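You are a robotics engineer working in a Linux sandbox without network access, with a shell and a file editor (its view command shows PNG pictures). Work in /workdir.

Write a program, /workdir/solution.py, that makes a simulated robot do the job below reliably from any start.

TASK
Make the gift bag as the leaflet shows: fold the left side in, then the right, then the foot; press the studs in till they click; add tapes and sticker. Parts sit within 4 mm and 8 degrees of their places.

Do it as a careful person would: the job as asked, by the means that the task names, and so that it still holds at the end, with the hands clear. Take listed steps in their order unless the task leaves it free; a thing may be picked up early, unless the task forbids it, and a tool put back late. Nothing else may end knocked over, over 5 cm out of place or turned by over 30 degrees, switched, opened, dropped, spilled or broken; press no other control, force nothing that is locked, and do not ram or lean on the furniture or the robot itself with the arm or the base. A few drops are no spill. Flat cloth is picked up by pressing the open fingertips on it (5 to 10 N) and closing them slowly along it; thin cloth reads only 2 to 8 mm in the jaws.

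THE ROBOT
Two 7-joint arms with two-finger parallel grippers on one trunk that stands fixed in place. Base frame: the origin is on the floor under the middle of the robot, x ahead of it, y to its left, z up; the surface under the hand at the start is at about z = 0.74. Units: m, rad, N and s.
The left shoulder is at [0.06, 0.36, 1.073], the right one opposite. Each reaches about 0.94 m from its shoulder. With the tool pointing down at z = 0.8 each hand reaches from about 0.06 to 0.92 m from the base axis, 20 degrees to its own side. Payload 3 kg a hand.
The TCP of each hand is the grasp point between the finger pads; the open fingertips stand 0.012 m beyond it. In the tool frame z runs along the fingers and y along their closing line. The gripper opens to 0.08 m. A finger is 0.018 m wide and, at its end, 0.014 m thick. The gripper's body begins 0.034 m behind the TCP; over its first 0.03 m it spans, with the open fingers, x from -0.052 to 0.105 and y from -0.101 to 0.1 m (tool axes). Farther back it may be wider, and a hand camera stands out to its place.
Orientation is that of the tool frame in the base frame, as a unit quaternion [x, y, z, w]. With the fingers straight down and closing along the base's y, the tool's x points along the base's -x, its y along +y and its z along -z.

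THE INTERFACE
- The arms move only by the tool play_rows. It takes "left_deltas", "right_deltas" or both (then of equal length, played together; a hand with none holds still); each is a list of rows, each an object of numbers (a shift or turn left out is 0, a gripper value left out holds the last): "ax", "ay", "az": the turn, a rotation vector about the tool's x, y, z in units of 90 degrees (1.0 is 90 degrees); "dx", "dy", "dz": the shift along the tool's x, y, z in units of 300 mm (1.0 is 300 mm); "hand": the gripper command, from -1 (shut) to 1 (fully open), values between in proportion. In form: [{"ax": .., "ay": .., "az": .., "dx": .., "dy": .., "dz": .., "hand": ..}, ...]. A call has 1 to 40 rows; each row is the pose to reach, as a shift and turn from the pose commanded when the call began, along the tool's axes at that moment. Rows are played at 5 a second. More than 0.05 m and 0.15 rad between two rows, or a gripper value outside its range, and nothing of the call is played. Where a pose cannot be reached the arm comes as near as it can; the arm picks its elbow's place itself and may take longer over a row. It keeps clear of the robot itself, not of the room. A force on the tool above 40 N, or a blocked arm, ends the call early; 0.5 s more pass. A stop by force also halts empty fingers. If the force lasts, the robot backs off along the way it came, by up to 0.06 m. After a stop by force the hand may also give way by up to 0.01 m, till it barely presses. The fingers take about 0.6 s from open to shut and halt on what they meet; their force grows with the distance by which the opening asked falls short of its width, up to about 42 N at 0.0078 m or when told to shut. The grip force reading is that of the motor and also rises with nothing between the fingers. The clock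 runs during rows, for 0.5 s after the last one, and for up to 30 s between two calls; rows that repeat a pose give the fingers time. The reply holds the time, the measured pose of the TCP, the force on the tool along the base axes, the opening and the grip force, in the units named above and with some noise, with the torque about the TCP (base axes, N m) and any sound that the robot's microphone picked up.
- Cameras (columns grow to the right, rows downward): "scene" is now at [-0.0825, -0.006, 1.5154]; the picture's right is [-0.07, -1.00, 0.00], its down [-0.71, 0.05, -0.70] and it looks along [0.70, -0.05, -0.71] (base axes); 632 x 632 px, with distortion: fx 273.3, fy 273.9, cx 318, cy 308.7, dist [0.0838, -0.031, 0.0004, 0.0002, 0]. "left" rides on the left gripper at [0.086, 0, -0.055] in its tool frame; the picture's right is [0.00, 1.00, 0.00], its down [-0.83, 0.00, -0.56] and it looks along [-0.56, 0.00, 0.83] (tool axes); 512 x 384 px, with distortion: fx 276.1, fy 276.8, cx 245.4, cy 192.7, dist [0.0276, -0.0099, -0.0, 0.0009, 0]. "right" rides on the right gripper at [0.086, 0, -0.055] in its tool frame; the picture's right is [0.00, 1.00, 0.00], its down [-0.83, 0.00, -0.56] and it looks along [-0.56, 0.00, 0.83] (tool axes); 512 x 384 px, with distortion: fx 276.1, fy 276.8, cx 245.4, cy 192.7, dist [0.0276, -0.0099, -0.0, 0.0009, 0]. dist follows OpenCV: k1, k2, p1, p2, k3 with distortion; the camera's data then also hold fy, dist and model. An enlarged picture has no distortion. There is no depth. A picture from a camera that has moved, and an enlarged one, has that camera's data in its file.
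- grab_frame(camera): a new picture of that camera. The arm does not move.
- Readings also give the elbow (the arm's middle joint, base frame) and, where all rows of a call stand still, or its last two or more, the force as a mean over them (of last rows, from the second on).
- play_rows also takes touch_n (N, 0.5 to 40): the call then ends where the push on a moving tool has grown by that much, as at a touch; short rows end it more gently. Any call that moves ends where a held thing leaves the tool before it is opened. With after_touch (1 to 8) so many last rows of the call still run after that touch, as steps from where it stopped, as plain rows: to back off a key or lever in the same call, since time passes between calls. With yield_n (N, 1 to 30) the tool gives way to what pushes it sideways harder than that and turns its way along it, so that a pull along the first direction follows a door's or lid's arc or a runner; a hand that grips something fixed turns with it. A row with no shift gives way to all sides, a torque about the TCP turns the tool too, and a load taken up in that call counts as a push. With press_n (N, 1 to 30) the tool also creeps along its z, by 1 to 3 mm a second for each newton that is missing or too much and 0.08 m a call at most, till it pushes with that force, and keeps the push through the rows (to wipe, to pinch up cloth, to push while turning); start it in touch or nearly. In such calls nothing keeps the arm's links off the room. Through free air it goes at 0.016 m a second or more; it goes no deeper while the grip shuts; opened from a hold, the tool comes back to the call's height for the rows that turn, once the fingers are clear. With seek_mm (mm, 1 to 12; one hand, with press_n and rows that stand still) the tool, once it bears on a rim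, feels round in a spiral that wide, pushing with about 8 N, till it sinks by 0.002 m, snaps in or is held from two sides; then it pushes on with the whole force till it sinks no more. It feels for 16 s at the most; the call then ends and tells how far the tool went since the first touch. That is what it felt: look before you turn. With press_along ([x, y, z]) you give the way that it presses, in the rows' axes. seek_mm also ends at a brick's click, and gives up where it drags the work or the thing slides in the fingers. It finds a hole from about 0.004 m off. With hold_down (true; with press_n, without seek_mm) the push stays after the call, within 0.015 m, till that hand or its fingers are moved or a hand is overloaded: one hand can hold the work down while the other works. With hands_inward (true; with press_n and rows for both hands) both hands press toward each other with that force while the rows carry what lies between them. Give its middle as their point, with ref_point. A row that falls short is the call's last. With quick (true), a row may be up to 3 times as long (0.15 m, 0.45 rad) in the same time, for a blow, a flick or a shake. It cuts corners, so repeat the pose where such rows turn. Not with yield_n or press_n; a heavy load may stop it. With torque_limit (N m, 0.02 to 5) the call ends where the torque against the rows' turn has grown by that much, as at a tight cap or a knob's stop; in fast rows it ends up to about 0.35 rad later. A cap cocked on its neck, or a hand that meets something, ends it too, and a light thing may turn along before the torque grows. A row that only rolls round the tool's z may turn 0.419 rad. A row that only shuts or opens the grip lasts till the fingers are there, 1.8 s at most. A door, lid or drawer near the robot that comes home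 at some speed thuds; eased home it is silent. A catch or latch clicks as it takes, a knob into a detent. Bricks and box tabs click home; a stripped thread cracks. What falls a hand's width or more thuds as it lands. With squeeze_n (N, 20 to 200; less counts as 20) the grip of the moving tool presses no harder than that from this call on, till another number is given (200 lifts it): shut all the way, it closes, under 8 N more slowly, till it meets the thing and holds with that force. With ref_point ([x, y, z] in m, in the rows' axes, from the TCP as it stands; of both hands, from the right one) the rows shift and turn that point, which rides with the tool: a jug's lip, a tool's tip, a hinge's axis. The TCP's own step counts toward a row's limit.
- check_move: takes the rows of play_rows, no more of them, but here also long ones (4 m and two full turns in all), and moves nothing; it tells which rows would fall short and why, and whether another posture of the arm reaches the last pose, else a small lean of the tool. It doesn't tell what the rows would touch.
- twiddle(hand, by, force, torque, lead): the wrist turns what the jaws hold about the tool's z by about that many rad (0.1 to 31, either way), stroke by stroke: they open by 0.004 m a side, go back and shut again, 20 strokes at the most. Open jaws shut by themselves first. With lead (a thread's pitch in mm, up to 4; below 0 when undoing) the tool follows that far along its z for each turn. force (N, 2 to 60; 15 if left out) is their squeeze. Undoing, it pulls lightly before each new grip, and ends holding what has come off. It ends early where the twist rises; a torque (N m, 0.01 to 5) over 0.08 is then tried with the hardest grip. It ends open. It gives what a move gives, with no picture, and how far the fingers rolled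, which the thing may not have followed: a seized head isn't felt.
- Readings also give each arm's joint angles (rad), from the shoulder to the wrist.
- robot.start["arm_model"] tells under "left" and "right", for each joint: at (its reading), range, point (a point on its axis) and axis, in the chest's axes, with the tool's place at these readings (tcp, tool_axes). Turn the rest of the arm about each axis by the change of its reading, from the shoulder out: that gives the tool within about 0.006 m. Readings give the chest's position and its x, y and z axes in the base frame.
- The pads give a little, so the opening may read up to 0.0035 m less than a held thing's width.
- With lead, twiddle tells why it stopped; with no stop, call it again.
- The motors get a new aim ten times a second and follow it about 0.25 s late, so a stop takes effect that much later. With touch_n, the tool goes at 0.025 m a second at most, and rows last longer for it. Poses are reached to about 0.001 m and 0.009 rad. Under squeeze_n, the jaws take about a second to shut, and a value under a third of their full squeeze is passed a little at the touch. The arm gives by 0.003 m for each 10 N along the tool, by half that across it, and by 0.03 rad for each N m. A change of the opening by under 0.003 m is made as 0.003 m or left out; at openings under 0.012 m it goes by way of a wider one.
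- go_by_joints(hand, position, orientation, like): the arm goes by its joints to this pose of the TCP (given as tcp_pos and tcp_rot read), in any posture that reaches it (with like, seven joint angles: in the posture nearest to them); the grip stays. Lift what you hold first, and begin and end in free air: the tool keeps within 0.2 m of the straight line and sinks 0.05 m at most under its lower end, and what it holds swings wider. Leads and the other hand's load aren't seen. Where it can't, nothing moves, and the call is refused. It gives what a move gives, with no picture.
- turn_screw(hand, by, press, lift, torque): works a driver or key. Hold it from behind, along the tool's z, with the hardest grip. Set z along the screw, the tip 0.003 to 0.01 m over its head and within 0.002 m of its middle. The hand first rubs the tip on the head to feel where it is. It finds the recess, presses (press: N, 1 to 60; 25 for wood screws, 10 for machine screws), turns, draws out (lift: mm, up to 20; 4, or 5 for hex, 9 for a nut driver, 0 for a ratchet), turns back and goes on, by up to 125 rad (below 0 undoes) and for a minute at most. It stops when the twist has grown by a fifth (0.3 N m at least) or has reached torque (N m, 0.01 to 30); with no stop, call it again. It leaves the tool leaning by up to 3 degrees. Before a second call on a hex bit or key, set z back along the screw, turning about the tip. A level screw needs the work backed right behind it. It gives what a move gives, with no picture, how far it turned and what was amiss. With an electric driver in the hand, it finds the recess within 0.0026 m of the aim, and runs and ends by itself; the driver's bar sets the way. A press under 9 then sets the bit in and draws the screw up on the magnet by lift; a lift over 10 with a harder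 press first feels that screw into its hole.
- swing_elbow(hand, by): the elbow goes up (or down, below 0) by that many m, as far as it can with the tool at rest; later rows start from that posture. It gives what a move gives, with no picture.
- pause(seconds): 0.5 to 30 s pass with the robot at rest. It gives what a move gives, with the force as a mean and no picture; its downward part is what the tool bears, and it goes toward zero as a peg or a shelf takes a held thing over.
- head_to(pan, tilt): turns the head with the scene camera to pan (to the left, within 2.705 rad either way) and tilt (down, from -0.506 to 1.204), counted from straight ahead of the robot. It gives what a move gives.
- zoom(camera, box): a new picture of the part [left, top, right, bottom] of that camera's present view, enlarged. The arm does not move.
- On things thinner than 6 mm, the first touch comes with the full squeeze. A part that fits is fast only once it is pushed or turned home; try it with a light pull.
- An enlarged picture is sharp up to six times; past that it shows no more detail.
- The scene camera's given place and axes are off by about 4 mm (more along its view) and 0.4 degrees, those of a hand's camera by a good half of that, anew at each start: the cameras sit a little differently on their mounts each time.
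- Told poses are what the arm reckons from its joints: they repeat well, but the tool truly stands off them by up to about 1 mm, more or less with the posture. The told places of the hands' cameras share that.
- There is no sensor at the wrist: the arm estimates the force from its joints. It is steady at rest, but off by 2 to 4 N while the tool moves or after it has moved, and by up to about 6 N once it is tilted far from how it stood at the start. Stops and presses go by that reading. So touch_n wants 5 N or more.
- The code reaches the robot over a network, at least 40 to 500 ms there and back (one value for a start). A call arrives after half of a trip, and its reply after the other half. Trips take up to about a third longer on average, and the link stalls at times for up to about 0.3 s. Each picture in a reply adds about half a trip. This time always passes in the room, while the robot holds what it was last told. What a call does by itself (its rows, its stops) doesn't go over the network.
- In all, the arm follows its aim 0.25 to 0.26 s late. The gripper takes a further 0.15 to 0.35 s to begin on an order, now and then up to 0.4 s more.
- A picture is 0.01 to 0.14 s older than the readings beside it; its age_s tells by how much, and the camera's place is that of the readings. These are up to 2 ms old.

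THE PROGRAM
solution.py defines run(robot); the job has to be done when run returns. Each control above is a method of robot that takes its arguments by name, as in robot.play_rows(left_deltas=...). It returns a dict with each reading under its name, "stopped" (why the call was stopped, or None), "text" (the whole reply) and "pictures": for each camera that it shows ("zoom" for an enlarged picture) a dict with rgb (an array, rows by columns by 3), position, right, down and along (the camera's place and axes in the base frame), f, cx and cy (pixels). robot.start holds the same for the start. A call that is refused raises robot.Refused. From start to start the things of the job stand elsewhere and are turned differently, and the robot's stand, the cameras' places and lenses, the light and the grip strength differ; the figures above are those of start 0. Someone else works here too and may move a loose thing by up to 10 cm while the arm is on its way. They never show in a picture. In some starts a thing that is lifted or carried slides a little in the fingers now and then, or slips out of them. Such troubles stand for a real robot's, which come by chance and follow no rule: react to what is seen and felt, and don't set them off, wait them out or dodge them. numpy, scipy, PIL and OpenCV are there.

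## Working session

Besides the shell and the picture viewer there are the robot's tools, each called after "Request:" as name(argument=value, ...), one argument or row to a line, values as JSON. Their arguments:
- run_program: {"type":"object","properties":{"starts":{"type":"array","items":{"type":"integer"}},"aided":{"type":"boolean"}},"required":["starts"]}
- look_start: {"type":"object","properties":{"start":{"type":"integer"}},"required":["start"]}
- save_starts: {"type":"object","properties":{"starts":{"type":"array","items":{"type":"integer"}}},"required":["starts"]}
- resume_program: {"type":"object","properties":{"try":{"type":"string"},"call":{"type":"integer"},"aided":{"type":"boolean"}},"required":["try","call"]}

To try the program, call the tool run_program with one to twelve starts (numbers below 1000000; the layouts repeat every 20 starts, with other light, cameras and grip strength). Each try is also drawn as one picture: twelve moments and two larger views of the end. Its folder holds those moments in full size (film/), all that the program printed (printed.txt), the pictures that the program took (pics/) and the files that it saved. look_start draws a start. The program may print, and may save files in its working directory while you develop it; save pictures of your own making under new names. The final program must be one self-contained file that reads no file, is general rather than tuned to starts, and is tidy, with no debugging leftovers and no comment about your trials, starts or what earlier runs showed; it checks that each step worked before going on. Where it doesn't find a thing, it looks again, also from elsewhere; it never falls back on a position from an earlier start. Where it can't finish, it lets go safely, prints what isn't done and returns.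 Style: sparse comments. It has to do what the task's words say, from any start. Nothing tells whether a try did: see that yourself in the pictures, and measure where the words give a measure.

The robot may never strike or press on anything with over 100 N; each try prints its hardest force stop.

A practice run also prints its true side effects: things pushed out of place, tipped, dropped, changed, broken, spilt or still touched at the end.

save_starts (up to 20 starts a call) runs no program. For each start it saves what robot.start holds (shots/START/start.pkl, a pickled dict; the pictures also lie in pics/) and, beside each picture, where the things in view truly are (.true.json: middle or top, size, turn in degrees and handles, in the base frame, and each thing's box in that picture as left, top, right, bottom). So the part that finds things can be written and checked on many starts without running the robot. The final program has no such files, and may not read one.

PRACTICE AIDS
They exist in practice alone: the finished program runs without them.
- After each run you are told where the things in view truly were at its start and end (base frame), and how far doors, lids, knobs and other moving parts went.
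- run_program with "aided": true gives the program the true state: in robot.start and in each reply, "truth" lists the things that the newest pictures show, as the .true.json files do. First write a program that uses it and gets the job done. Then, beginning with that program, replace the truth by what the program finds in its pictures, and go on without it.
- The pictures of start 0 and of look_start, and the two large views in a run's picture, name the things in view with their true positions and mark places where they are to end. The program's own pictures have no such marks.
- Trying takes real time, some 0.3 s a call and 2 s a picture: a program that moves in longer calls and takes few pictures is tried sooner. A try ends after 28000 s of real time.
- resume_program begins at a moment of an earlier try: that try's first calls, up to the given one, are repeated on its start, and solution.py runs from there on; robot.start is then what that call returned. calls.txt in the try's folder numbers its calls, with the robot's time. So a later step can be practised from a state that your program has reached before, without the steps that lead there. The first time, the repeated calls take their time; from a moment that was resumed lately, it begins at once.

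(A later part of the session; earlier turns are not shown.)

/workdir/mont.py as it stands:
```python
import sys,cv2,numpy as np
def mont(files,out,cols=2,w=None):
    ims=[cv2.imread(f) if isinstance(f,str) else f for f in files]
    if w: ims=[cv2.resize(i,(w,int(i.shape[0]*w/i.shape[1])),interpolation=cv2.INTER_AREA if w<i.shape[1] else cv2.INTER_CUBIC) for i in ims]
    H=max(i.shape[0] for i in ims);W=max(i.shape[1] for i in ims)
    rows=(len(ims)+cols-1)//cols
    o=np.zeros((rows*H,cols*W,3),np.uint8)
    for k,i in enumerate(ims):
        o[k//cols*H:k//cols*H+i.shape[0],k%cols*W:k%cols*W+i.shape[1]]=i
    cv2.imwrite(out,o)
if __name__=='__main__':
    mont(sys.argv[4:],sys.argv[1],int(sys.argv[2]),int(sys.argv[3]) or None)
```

Request:
run_program(
  starts=[230,231,232,233,234,235,236,237,238,239],
)

```text
start 230: the program ran to its end; ended at 724 s after 406 calls; force stops 0; side effects: none; picture: runs/155_start230/film.png
truly, at the start (base frame, m): printed sheet middle [0.393, 0.0, 0.74], turned -97.0 degrees; white tape strip middle [0.37, -0.305, 0.785], turned -98.0 degrees; white tape strip middle [0.43, -0.313, 0.785], turned -98.0 degrees; purple sticker middle [0.494, -0.32, 0.786], turned -98.0 degrees; gold press stud middle [0.249, 0.082, 0.747], turned -14.0 degrees; tape strip holder middle [0.432, -0.334, 0.762], turned -98.0 degrees; leaflet middle [0.681, 0.042, 0.873], turned -91.0 degrees; printed sheet right flap middle [0.38, -0.123, 0.756], turned to 19.7 degrees (shut 180.0, open 0.0); stud holder middle [0.418, 0.29, 0.748], turned -90.0 degrees; printed sheet left flap middle [0.409, 0.123, 0.756], turned to 19.7 degrees (shut 180.0, open 0.0)
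truly, at the end (base frame, m): printed sheet middle [0.414, 0.036, 0.74], turned -96.0 degrees; white tape strip middle [0.378, 0.041, 0.744], turned -96.0 degrees; white tape strip middle [0.494, 0.027, 0.744], turned -96.0 degrees; purple sticker middle [0.435, 0.034, 0.744], turned -96.0 degrees; gold press stud middle [0.32, -0.008, 0.749], turned -13.0 degrees; gold press stud middle [0.332, 0.101, 0.749], turned 1.0 degrees; gold press stud middle [0.326, 0.046, 0.749], turned -170.0 degrees; tape strip holder middle [0.432, -0.334, 0.762], turned -98.0 degrees; stud holder middle [0.418, 0.29, 0.748], turned -90.0 degrees
truly, parts that move: printed sheet right flap turns from 180 (shut) to 0 (open) degrees: 19.7 at the start, 19.7 to 180.3 on the way, 179.7 at the end; printed sheet left flap turns from 180 (shut) to 0 (open) degrees: 19.7 at the start, 19.7 to 180.3 on the way, 179.6 at the end; printed sheet foot flap turns from 180 (shut) to 0 (open) degrees: 32 at the start, 32 to 180.3 on the way, 179.6 at the end
The gift bag is made.

start 231: the program ran to its end; ended at 803 s after 431 calls; force stops 0; side effects: none; picture: runs/155_start231/film.png
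truly, at the start (base frame, m): printed sheet middle [0.466, -0.095, 0.74], turned -102.0 degrees; white tape strip middle [0.346, -0.388, 0.785], turned -84.0 degrees; white tape strip middle [0.405, -0.382, 0.785], turned -84.0 degrees; purple sticker middle [0.47, -0.373, 0.786], turned -84.0 degrees; gold press stud middle [0.594, 0.294, 0.747], turned 116.0 degrees; gold press stud middle [0.583, 0.213, 0.747], turned 18.0 degrees; gold press stud middle [0.345, 0.103, 0.747], turned 116.0 degrees; leaflet middle [0.72, 0.022, 0.873], turned -90.0 degrees; printed sheet left flap middle [0.492, 0.025, 0.756], turned to 19.5 degrees (shut 180.0, open 0.0); stud holder middle [0.468, 0.24, 0.748], turned -90.0 degrees; printed sheet right flap middle [0.442, -0.217, 0.756], turned to 19.5 degrees (shut 180.0, open 0.0); tape strip holder middle [0.412, -0.401, 0.762], turned -84.0 degrees; printed sheet foot flap middle [0.341, -0.069, 0.751], turned to 32.0 degrees (shut 180.0, open 0.0)
truly, at the end (base frame, m): printed sheet middle [0.497, -0.033, 0.74], turned -90.0 degrees; white tape strip middle [0.461, -0.032, 0.744], turned -89.0 degrees; white tape strip middle [0.577, -0.031, 0.744], turned -89.0 degrees; purple sticker middle [0.52, -0.033, 0.744], turned -90.0 degrees; gold press stud middle [0.408, -0.088, 0.749], turned 118.0 degrees; gold press stud middle [0.407, 0.022, 0.749], turned 18.0 degrees; gold press stud middle [0.408, -0.033, 0.749], turned 116.0 degrees; tape strip holder middle [0.412, -0.401, 0.762], turned -84.0 degrees; stud holder middle [0.468, 0.24, 0.748], turned -90.0 degrees
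truly, parts that move: printed sheet left flap turns from 180 (shut) to 0 (open) degrees: 19.5 at the start, 19.5 to 180.3 on the way, 179.6 at the end; printed sheet right flap turns from 180 (shut) to 0 (open) degrees: 19.5 at the start, 19.1 to 180.3 on the way, 179.7 at the end; printed sheet foot flap turns from 180 (shut) to 0 (open) degrees: 32 at the start, 32 to 180.3 on the way, 179.6 at the end
The gift bag is made.

start 232: the program ran to its end; ended at 1017 s after 512 calls; force stops 0; side effects: none; picture: runs/155_start232/film.png
truly, at the start (base frame, m): printed sheet middle [0.516, -0.017, 0.74], turned -78.0 degrees; white tape strip middle [0.399, -0.411, 0.785], turned -58.0 degrees; white tape strip middle [0.449, -0.379, 0.785], turned -58.0 degrees; purple sticker middle [0.503, -0.343, 0.786], turned -58.0 degrees; gold press stud middle [0.422, 0.158, 0.747], turned -130.0 degrees; gold press stud middle [0.583, -0.006, 0.748], turned 18.0 degrees; gold press stud middle [0.47, 0.283, 0.747], turned -74.0 degrees; printed sheet left flap middle [0.492, 0.104, 0.756], turned to 19.7 degrees (shut 180.0, open 0.0); stud holder middle [0.518, 0.24, 0.748], turned -90.0 degrees; printed sheet right flap middle [0.543, -0.138, 0.756], turned to 19.7 degrees (shut 180.0, open 0.0); tape strip holder middle [0.464, -0.394, 0.762], turned -58.0 degrees; printed sheet foot flap middle [0.391, -0.044, 0.751], turned to 32.0 degrees (shut 180.0, open 0.0); leaflet middle [0.783, 0.004, 0.873], turned -89.0 degrees
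truly, at the end (base frame, m): printed sheet middle [0.518, 0.004, 0.74], turned -89.0 degrees; white tape strip middle [0.399, -0.411, 0.785], turned -58.0 degrees; white tape strip middle [0.449, -0.379, 0.785], turned -58.0 degrees; purple sticker middle [0.503, -0.343, 0.786], turned -58.0 degrees; gold press stud middle [0.428, 0.058, 0.749], turned 21.0 degrees; gold press stud middle [0.429, 0.003, 0.749], turned -140.0 degrees; tape strip holder middle [0.464, -0.394, 0.762], turned -58.0 degrees; stud holder middle [0.518, 0.24, 0.748], turned -90.0 degrees
truly, parts that move: printed sheet left flap turns from 180 (shut) to 0 (open) degrees: 19.7 at the start, 19 to 180.3 on the way, 179.6 at the end; printed sheet right flap turns from 180 (shut) to 0 (open) degrees: 19.7 at the start, 19.7 to 180.3 on the way, 179.7 at the end; printed sheet foot flap turns from 180 (shut) to 0 (open) degrees: 32 at the start, 32 to 180.3 on the way, 179.6 at the end
setting stud 1: the stud has gone
setting stud 3: no loose stud is to be seen
setting stud 3: no loose stud is to be seen
setting stud 3: no loose stud is to be seen
setting stud 3: no loose stud is to be seen
setting stud 3: no loose stud is to be seen
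setting stud 3: no loose stud is to be seen
Not done: setting stud 3; laying the first tape; smoothing the first tape; laying the second tape; smoothing the second tape; laying the sticker; smoothing the sticker; leaving the bag on the table

start 233: the program ran to its end; ended at 704 s after 385 calls; force stops 0; side effects: none; picture: runs/155_start233/film.png
truly, at the start (base frame, m): printed sheet middle [0.429, -0.097, 0.74], turned -98.0 degrees; white tape strip middle [0.426, -0.386, 0.785], turned -126.0 degrees; white tape strip middle [0.475, -0.422, 0.785], turned -126.0 degrees; purple sticker middle [0.529, -0.458, 0.786], turned -126.0 degrees; gold press stud middle [0.445, 0.17, 0.747], turned -78.0 degrees; gold press stud middle [0.594, -0.089, 0.747], turned 46.0 degrees; gold press stud middle [0.588, -0.131, 0.747], turned 168.0 degrees; printed sheet right flap middle [0.414, -0.22, 0.756], turned to 19.5 degrees (shut 180.0, open 0.0); tape strip holder middle [0.467, -0.441, 0.762], turned -126.0 degrees; stud holder middle [0.452, 0.202, 0.748], turned -126.0 degrees; printed sheet left flap middle [0.448, 0.025, 0.756], turned to 19.5 degrees (shut 180.0, open 0.0); printed sheet foot flap middle [0.303, -0.08, 0.751], turned to 32.0 degrees (shut 180.0, open 0.0); leaflet middle [0.73, -0.129, 0.873], turned -91.0 degrees
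truly, at the end (base frame, m): printed sheet middle [0.445, -0.04, 0.74], turned -94.0 degrees; white tape strip middle [0.409, -0.038, 0.744], turned -93.0 degrees; white tape strip middle [0.524, -0.044, 0.744], turned -93.0 degrees; purple sticker middle [0.469, -0.041, 0.744], turned -94.0 degrees; gold press stud middle [0.356, -0.034, 0.749], turned -134.0 degrees; gold press stud middle [0.359, 0.021, 0.749], turned 24.0 degrees; gold press stud middle [0.352, -0.089, 0.749], turned 165.0 degrees; tape strip holder middle [0.467, -0.441, 0.762], turned -126.0 degrees; stud holder middle [0.452, 0.202, 0.748], turned -126.0 degrees
truly, parts that move: printed sheet right flap turns from 180 (shut) to 0 (open) degrees: 19.5 at the start, 19.5 to 180.3 on the way, 179.7 at the end; printed sheet left flap turns from 180 (shut) to 0 (open) degrees: 19.5 at the start, 19.5 to 180.3 on the way, 179.6 at the end; printed sheet foot flap turns from 180 (shut) to 0 (open) degrees: 32 at the start, 32 to 180.3 on the way, 179.6 at the end
setting stud 2: the stud isn't to be seen there
The gift bag is made.

start 234: the program ran to its end; ended at 250 s after 150 calls; force stops 0; side effects: none; picture: runs/155_start234/film.png
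truly, at the start (base frame, m): printed sheet middle [0.635, 0.012, 0.74], turned -91.0 degrees; white tape strip middle [0.553, -0.303, 0.785], turned -95.0 degrees; white tape strip middle [0.613, -0.309, 0.785], turned -95.0 degrees; purple sticker middle [0.678, -0.313, 0.786], turned -95.0 degrees; gold press stud middle [0.735, 0.142, 0.763], turned 159.0 degrees; gold press stud middle [0.528, 0.274, 0.747], turned -71.0 degrees; gold press stud middle [0.581, 0.278, 0.747], turned 110.0 degrees; tape strip holder middle [0.616, -0.329, 0.762], turned -95.0 degrees; printed sheet right flap middle [0.634, -0.112, 0.756], turned to 19.7 degrees (shut 180.0, open 0.0); stud holder middle [0.668, 0.29, 0.748], turned -90.0 degrees; printed sheet left flap middle [0.638, 0.136, 0.756], turned to 19.6 degrees (shut 180.0, open 0.0); printed sheet foot flap middle [0.507, 0.014, 0.751], turned to 32.0 degrees (shut 180.0, open 0.0); leaflet middle [0.925, -0.012, 0.873], turned -92.0 degrees
truly, at the end (base frame, m): printed sheet middle [0.646, 0.023, 0.74], turned -93.0 degrees; white tape strip middle [0.553, -0.303, 0.785], turned -95.0 degrees; white tape strip middle [0.613, -0.309, 0.785], turned -95.0 degrees; purple sticker middle [0.678, -0.313, 0.786], turned -95.0 degrees; gold press stud middle [0.75, 0.151, 0.759], turned 156.0 degrees; tape strip holder middle [0.616, -0.329, 0.762], turned -95.0 degrees
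truly, parts that move: printed sheet right flap turns from 180 (shut) to 0 (open) degrees: 19.7 at the start, 18.6 to 19.7 on the way, 18.6 at the end; printed sheet left flap turns from 180 (shut) to 0 (open) degrees: 19.6 at the start, 11.8 to 19.6 on the way, 15.7 at the end; printed sheet foot flap turns from 180 (shut) to 0 (open) degrees: 32 at the start, 32 to 32 on the way, 32 at the end
folding the left side: the stud is caught in the flap
folding the left side: the stud is caught in the flap
folding the left side: stopped in row 5 (left hand): the held thing left the tool; the commanded pose is now the measured one
folding the left side: the stud is caught in the flap
folding the left side: the stud is caught in the flap
folding the left side: the stud is caught in the flap
Not done: folding the left side; folding the right side; folding the foot; setting stud 1; setting stud 2; setting stud 3; laying the first tape; smoothing the first tape; laying the second tape; smoothing the second tape; laying the sticker; smoothing the sticker; leaving the bag on the table

start 235: the program ran to its end; ended at 668 s after 468 calls; force stops 0; side effects: none; picture: runs/155_start235/film.png
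truly, at the start (base frame, m): printed sheet middle [0.393, 0.078, 0.74], turned -95.0 degrees; white tape strip middle [0.325, -0.299, 0.785], turned -56.0 degrees; white tape strip middle [0.375, -0.265, 0.785], turned -56.0 degrees; purple sticker middle [0.427, -0.227, 0.786], turned -56.0 degrees; gold press stud middle [0.391, 0.353, 0.747], turned 132.0 degrees; gold press stud middle [0.444, 0.123, 0.748], turned -94.0 degrees; gold press stud middle [0.525, 0.309, 0.747], turned -136.0 degrees; printed sheet right flap middle [0.385, -0.046, 0.756], turned to 19.5 degrees (shut 180.0, open 0.0); stud holder middle [0.418, 0.29, 0.748], turned -90.0 degrees; leaflet middle [0.651, 0.035, 0.873], turned -86.0 degrees; printed sheet left flap middle [0.404, 0.201, 0.756], turned to 19.5 degrees (shut 180.0, open 0.0); printed sheet foot flap middle [0.266, 0.088, 0.751], turned to 32.0 degrees (shut 180.0, open 0.0); tape strip holder middle [0.39, -0.279, 0.762], turned -56.0 degrees
truly, at the end (base frame, m): printed sheet middle [0.397, 0.021, 0.74], turned -94.0 degrees; white tape strip middle [0.364, 0.024, 0.744], turned -94.0 degrees; white tape strip middle [0.477, 0.016, 0.744], turned -94.0 degrees; purple sticker middle [0.421, 0.02, 0.744], turned -94.0 degrees; gold press stud middle [0.308, 0.027, 0.749], turned 128.0 degrees; gold press stud middle [0.304, -0.028, 0.749], turned -98.0 degrees; gold press stud middle [0.312, 0.082, 0.749], turned -162.0 degrees; tape strip holder middle [0.39, -0.279, 0.762], turned -56.0 degrees; stud holder middle [0.418, 0.29, 0.748], turned -90.0 degrees
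truly, parts that move: printed sheet right flap turns from 180 (shut) to 0 (open) degrees: 19.5 at the start, 19.5 to 180.3 on the way, 179.7 at the end; printed sheet left flap turns from 180 (shut) to 0 (open) degrees: 19.5 at the start, 19.2 to 180.3 on the way, 179.6 at the end; printed sheet foot flap turns from 180 (shut) to 0 (open) degrees: 32 at the start, 32 to 180.3 on the way, 179.6 at the end
The gift bag is made.

start 236: the program ran to its end; ended at 771 s after 490 calls; force stops 0; side effects: none; picture: runs/155_start236/film.png
truly, at the start (base frame, m): printed sheet middle [0.394, -0.025, 0.74], turned -93.0 degrees; white tape strip middle [0.33, -0.246, 0.785], turned -89.0 degrees; white tape strip middle [0.39, -0.245, 0.785], turned -89.0 degrees; purple sticker middle [0.455, -0.241, 0.786], turned -89.0 degrees; gold press stud middle [0.524, 0.236, 0.747], turned -28.0 degrees; gold press stud middle [0.555, -0.029, 0.747], turned -130.0 degrees; gold press stud middle [0.388, -0.008, 0.748], turned 22.0 degrees; leaflet middle [0.683, -0.014, 0.873], turned -91.0 degrees; stud holder middle [0.418, 0.24, 0.748], turned -90.0 degrees; printed sheet left flap middle [0.401, 0.098, 0.756], turned to 19.7 degrees (shut 180.0, open 0.0); tape strip holder middle [0.395, -0.265, 0.762], turned -89.0 degrees; printed sheet right flap middle [0.39, -0.149, 0.756], turned to 19.7 degrees (shut 180.0, open 0.0)
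truly, at the end (base frame, m): printed sheet middle [0.406, 0.038, 0.74], turned -90.0 degrees; white tape strip middle [0.371, 0.038, 0.744], turned -91.0 degrees; white tape strip middle [0.486, 0.038, 0.744], turned -90.0 degrees; purple sticker middle [0.43, 0.038, 0.744], turned -90.0 degrees; gold press stud middle [0.317, 0.038, 0.749], turned -29.0 degrees; gold press stud middle [0.317, -0.017, 0.749], turned 119.0 degrees; gold press stud middle [0.317, 0.093, 0.749], turned 26.0 degrees; tape strip holder middle [0.396, -0.264, 0.762], turned -89.0 degrees; stud holder middle [0.418, 0.24, 0.748], turned -90.0 degrees
truly, parts that move: printed sheet left flap turns from 180 (shut) to 0 (open) degrees: 19.7 at the start, 19.7 to 180.3 on the way, 179.6 at the end; printed sheet right flap turns from 180 (shut) to 0 (open) degrees: 19.7 at the start, 19.6 to 180.3 on the way, 179.7 at the end; printed sheet foot flap turns from 180 (shut) to 0 (open) degrees: 32 at the start, 32 to 180.3 on the way, 179.6 at the end
setting stud 1: the stud has gone
The gift bag is made.

start 237: the program ran to its end; ended at 790 s after 466 calls; force stops 0; side effects: none; picture: runs/155_start237/film.png
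truly, at the start (base frame, m): printed sheet middle [0.399, -0.142, 0.74], turned 76.0 degrees; white tape strip middle [0.467, -0.402, 0.785], turned -104.0 degrees; white tape strip middle [0.525, -0.416, 0.785], turned -104.0 degrees; purple sticker middle [0.589, -0.43, 0.786], turned -104.0 degrees; gold press stud middle [0.512, 0.173, 0.747], turned -85.0 degrees; gold press stud middle [0.363, 0.269, 0.747], turned 2.0 degrees; tape strip holder middle [0.525, -0.437, 0.762], turned -104.0 degrees; printed sheet left flap middle [0.369, -0.262, 0.756], turned to 19.5 degrees (shut 180.0, open 0.0); leaflet middle [0.665, -0.028, 0.873], turned -88.0 degrees; printed sheet foot flap middle [0.524, -0.172, 0.751], turned to 32.0 degrees (shut 180.0, open 0.0); stud holder middle [0.418, 0.19, 0.748], turned -90.0 degrees; printed sheet right flap middle [0.427, -0.021, 0.756], turned to 19.5 degrees (shut 180.0, open 0.0)
truly, at the end (base frame, m): printed sheet middle [0.369, -0.048, 0.74], turned -89.0 degrees; white tape strip middle [0.451, -0.045, 0.744], turned -89.0 degrees; white tape strip middle [0.334, -0.048, 0.744], turned -89.0 degrees; purple sticker middle [0.393, -0.047, 0.744], turned -89.0 degrees; gold press stud middle [0.279, 0.005, 0.749], turned -82.0 degrees; gold press stud middle [0.28, -0.05, 0.749], turned 169.0 degrees; gold press stud middle [0.281, -0.105, 0.749], turned 4.0 degrees; tape strip holder middle [0.525, -0.437, 0.762], turned -104.0 degrees; box lid middle [0.58, 0.82, 0.897], turned -90.0 degrees
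truly, parts that move: printed sheet left flap turns from 180 (shut) to 0 (open) degrees: 19.5 at the start, 18 to 180.3 on the way, 179.6 at the end; printed sheet foot flap turns from 180 (shut) to 0 (open) degrees: 32 at the start, 32 to 180.3 on the way, 179.6 at the end; printed sheet right flap turns from 180 (shut) to 0 (open) degrees: 19.5 at the start, 18.8 to 180.3 on the way, 179.7 at the end
setting stud 3: a hand doesn't get to its place
setting stud 3: the stud isn't to be seen there
The gift bag is made.

start 238: the program ran to its end; ended at 644 s after 446 calls; force stops 0; side effects: none; picture: runs/155_start238/film.png
truly, at the start (base frame, m): printed sheet middle [0.508, 0.006, 0.74], turned -90.0 degrees; white tape strip middle [0.466, -0.296, 0.785], turned -93.0 degrees; white tape strip middle [0.526, -0.299, 0.785], turned -93.0 degrees; purple sticker middle [0.591, -0.3, 0.786], turned -93.0 degrees; gold press stud middle [0.319, 0.224, 0.747], turned -115.0 degrees; gold press stud middle [0.528, 0.303, 0.747], turned 76.0 degrees; gold press stud middle [0.547, 0.071, 0.748], turned -109.0 degrees; printed sheet right flap middle [0.509, -0.118, 0.756], turned to 19.7 degrees (shut 180.0, open 0.0); tape strip holder middle [0.53, -0.319, 0.762], turned -93.0 degrees; printed sheet left flap middle [0.509, 0.13, 0.756], turned to 19.7 degrees (shut 180.0, open 0.0); leaflet middle [0.736, -0.033, 0.873], turned -88.0 degrees; stud holder middle [0.468, 0.24, 0.748], turned -90.0 degrees; printed sheet foot flap middle [0.38, 0.006, 0.751], turned to 32.0 degrees (shut 180.0, open 0.0)
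truly, at the end (base frame, m): printed sheet middle [0.501, 0.067, 0.74], turned -91.0 degrees; white tape strip middle [0.58, 0.066, 0.744], turned -91.0 degrees; white tape strip middle [0.466, 0.068, 0.744], turned -91.0 degrees; purple sticker middle [0.523, 0.066, 0.744], turned -91.0 degrees; gold press stud middle [0.412, 0.069, 0.749], turned -116.0 degrees; gold press stud middle [0.413, 0.124, 0.749], turned 72.0 degrees; gold press stud middle [0.411, 0.014, 0.749], turned -33.0 degrees; tape strip holder middle [0.53, -0.319, 0.762], turned -93.0 degrees; stud holder middle [0.468, 0.24, 0.748], turned -90.0 degrees
truly, parts that move: printed sheet right flap turns from 180 (shut) to 0 (open) degrees: 19.7 at the start, 19.7 to 180.3 on the way, 179.7 at the end; printed sheet left flap turns from 180 (shut) to 0 (open) degrees: 19.7 at the start, 18.6 to 180.3 on the way, 179.6 at the end; printed sheet foot flap turns from 180 (shut) to 0 (open) degrees: 32 at the start, 32 to 180.3 on the way, 179.6 at the end
The gift bag is made.

start 239: the program ran to its end; ended at 1067 s after 564 calls; force stops 0; side effects: none; picture: runs/155_start239/film.png
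truly, at the start (base frame, m): printed sheet middle [0.522, -0.186, 0.74], turned -81.0 degrees; white tape strip middle [0.537, -0.45, 0.785], turned -66.0 degrees; white tape strip middle [0.592, -0.425, 0.785], turned -66.0 degrees; purple sticker middle [0.65, -0.396, 0.786], turned -66.0 degrees; gold press stud middle [0.521, -0.114, 0.748], turned -52.0 degrees; gold press stud middle [0.579, 0.007, 0.747], turned 65.0 degrees; printed sheet left flap middle [0.503, -0.064, 0.756], turned to 19.6 degrees (shut 180.0, open 0.0); stud holder middle [0.518, 0.19, 0.748], turned -90.0 degrees; printed sheet right flap middle [0.543, -0.308, 0.756], turned to 19.6 degrees (shut 180.0, open 0.0); printed sheet foot flap middle [0.396, -0.207, 0.751], turned to 32.0 degrees (shut 180.0, open 0.0); tape strip holder middle [0.605, -0.441, 0.762], turned -66.0 degrees; leaflet middle [0.777, -0.127, 0.873], turned -91.0 degrees
truly, at the end (base frame, m): printed sheet middle [0.479, -0.066, 0.74], turned -89.0 degrees; white tape strip middle [0.559, -0.065, 0.744], turned -90.0 degrees; white tape strip middle [0.444, -0.065, 0.744], turned -89.0 degrees; purple sticker middle [0.501, -0.065, 0.744], turned -90.0 degrees; gold press stud middle [0.39, -0.122, 0.749], turned 84.0 degrees; gold press stud middle [0.39, -0.067, 0.749], turned 102.0 degrees; gold press stud middle [0.389, -0.012, 0.749], turned 65.0 degrees; tape strip holder middle [0.605, -0.442, 0.762], turned -65.0 degrees
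truly, parts that move: printed sheet left flap turns from 180 (shut) to 0 (open) degrees: 19.6 at the start, 19.2 to 180.3 on the way, 179.6 at the end; printed sheet right flap turns from 180 (shut) to 0 (open) degrees: 19.6 at the start, 19.6 to 180.3 on the way, 179.7 at the end; printed sheet foot flap turns from 180 (shut) to 0 (open) degrees: 32 at the start, 32 to 180.3 on the way, 179.6 at the end
folding the left side: stopped in row 7 (left hand): the held thing left the tool; the commanded pose is now the measured one
setting stud 1: the stud has gone
setting stud 1: stopped in row 23 (left hand): the held thing left the tool; the commanded pose is now the measured one
The gift bag is made.
```

```bash
cd /workdir; ls runs/155_start232 runs/155_start232/pics | head -150; cat runs/155_start232/printed.txt
```

```text
runs/155_start232:
calls.txt
film
film.png
pics
printed.txt
solution.py

runs/155_start232/pics:
000_left.json
000_left.png
000_right.json
000_right.png
000_scene.json
000_scene.png
007_scene.json
007_scene.png
008_zoom.json
008_zoom.png
009_zoom.json
009_zoom.png
010_zoom.json
010_zoom.png
013_left.json
013_left.png
015_left.json
015_left.png
018_left.json
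018_left.png
025_right.json
025_right.png
030_right.json
030_right.png
035_right.json
035_right.png
042_zoom.json
042_zoom.png
044_zoom.json
044_zoom.png
047_zoom.json
047_zoom.png
049_zoom.json
049_zoom.png
052_left.json
052_left.png
065_zoom.json
065_zoom.png
066_zoom.json
066_zoom.png
075_right.json
075_right.png
092_zoom.json
092_zoom.png
093_zoom.json
093_zoom.png
112_zoom.json
112_zoom.png
113_zoom.json
113_zoom.png
121_right.json
121_right.png
122_left.json
122_left.png
131_left.json
131_left.png
158_zoom.json
158_zoom.png
159_zoom.json
159_zoom.png
160_zoom.json
160_zoom.png
161_zoom.json
161_zoom.png
169_right.json
169_right.png
186_zoom.json
186_zoom.png
187_zoom.json
187_zoom.png
195_left.json
195_left.png
196_right.json
196_right.png
204_right.json
204_right.png
228_zoom.json
228_zoom.png
229_zoom.json
229_zoom.png
230_zoom.json
230_zoom.png
231_zoom.json
231_zoom.png
241_right.json
241_right.png
242_left.json
242_left.png
252_left.json
252_left.png
280_zoom.json
280_zoom.png
281_zoom.json
281_zoom.png
283_left.json
283_left.png
286_left.json
286_left.png
288_zoom.json
288_zoom.png
290_zoom.json
290_zoom.png
292_left.json
292_left.png
296_zoom.json
296_zoom.png
297_zoom.json
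297_zoom.png
300_zoom.json
300_zoom.png
302_zoom.json
302_zoom.png
304_left.json
304_left.png
311_left.json
311_left.png
320_zoom.json
320_zoom.png
322_zoom.json
322_zoom.png
324_left.json
324_left.png
331_left.json
331_left.png
335_left.json
335_left.png
345_zoom.json
345_zoom.png
346_zoom.json
346_zoom.png
348_left.json
348_left.png
350_left.json
350_left.png
352_left.json
352_left.png
355_left.json
355_left.png
357_left.json
357_left.png
359_left.json
setting stud 1: the stud has gone
setting stud 3: no loose stud is to be seen
setting stud 3: no loose stud is to be seen
setting stud 3: no loose stud is to be seen
setting stud 3: no loose stud is to be seen
setting stud 3: no loose stud is to be seen
setting stud 3: no loose stud is to be seen
Not done: setting stud 3; laying the first tape; smoothing the first tape; laying the second tape; smoothing the second tape; laying the sticker; smoothing the sticker; leaving the bag on the table
```

View /workdir/runs/155_start232/film.png

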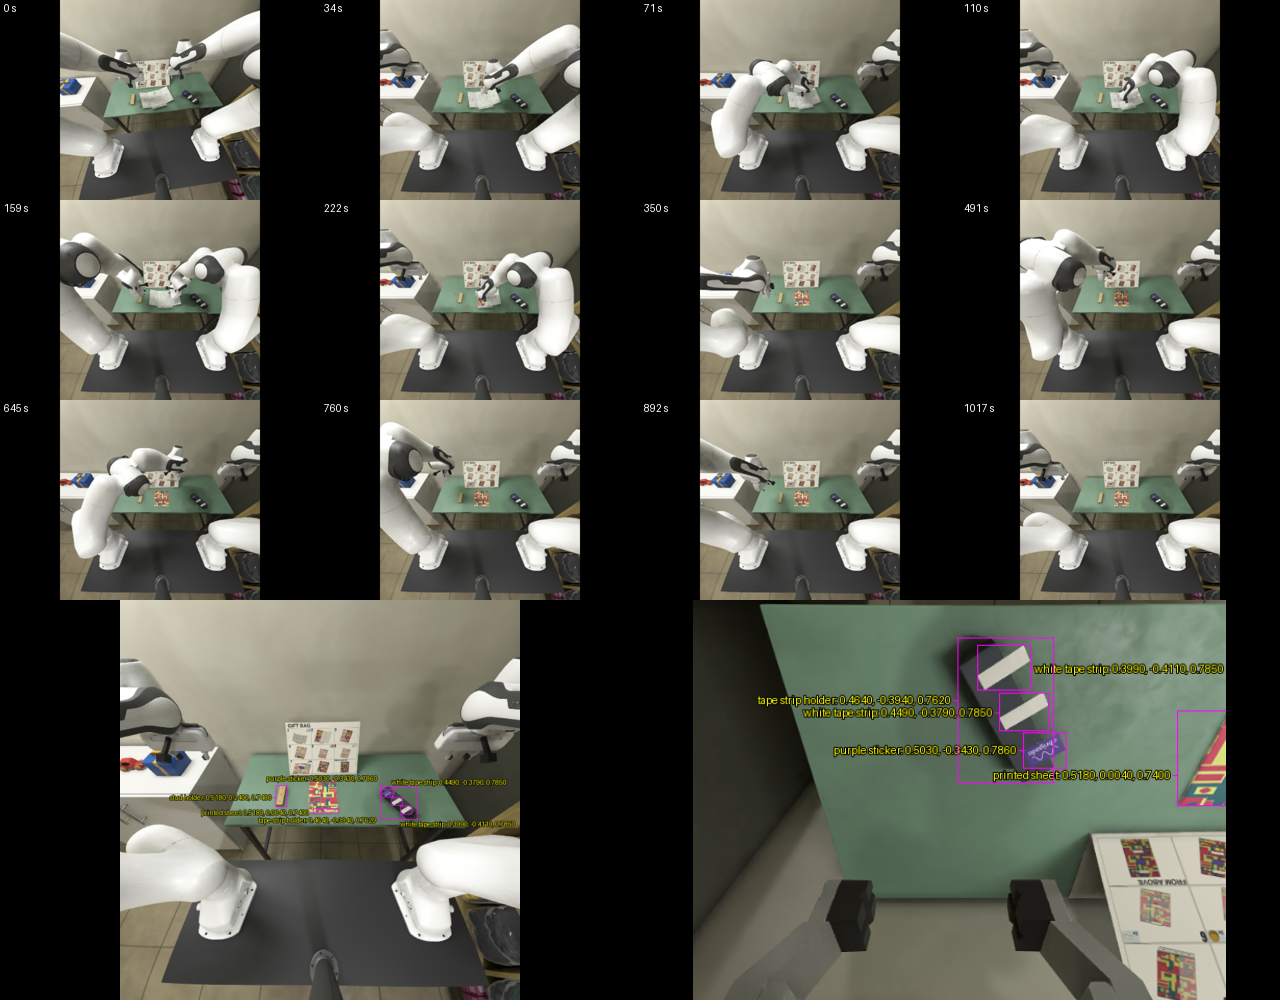

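```bash
cd /workdir && sed -n 275,300p runs/155_start232/calls.txt | cut -c1-200; python3 mont.py /tmp/a.png 4 400 runs/155_start232/pics/28[0-9]_*.png runs/155_start232/pics/29[0-9]_*.png
```

```text
275 421.4 s play_rows
276 422.8 s play_rows
277 424.0 s play_rows
278 425.8 s play_rows
279 428.9 s play_rows
280 429.1 s zoom
281 432.5 s play_rows
282 432.8 s zoom
283 436.4 s play_rows
284 436.6 s grab_frame
285 438.0 s play_rows
286 440.0 s play_rows
287 441.4 s play_rows
288 442.6 s play_rows
289 447.4 s play_rows
290 447.7 s grab_frame
291 450.9 s play_rows
292 452.1 s play_rows
293 453.5 s play_rows
294 453.7 s grab_frame
295 455.3 s play_rows
296 457.3 s play_rows
297 459.1 s play_rows
298 460.1 s play_rows
299 461.1 s play_rows
300 462.4 s play_rows
```

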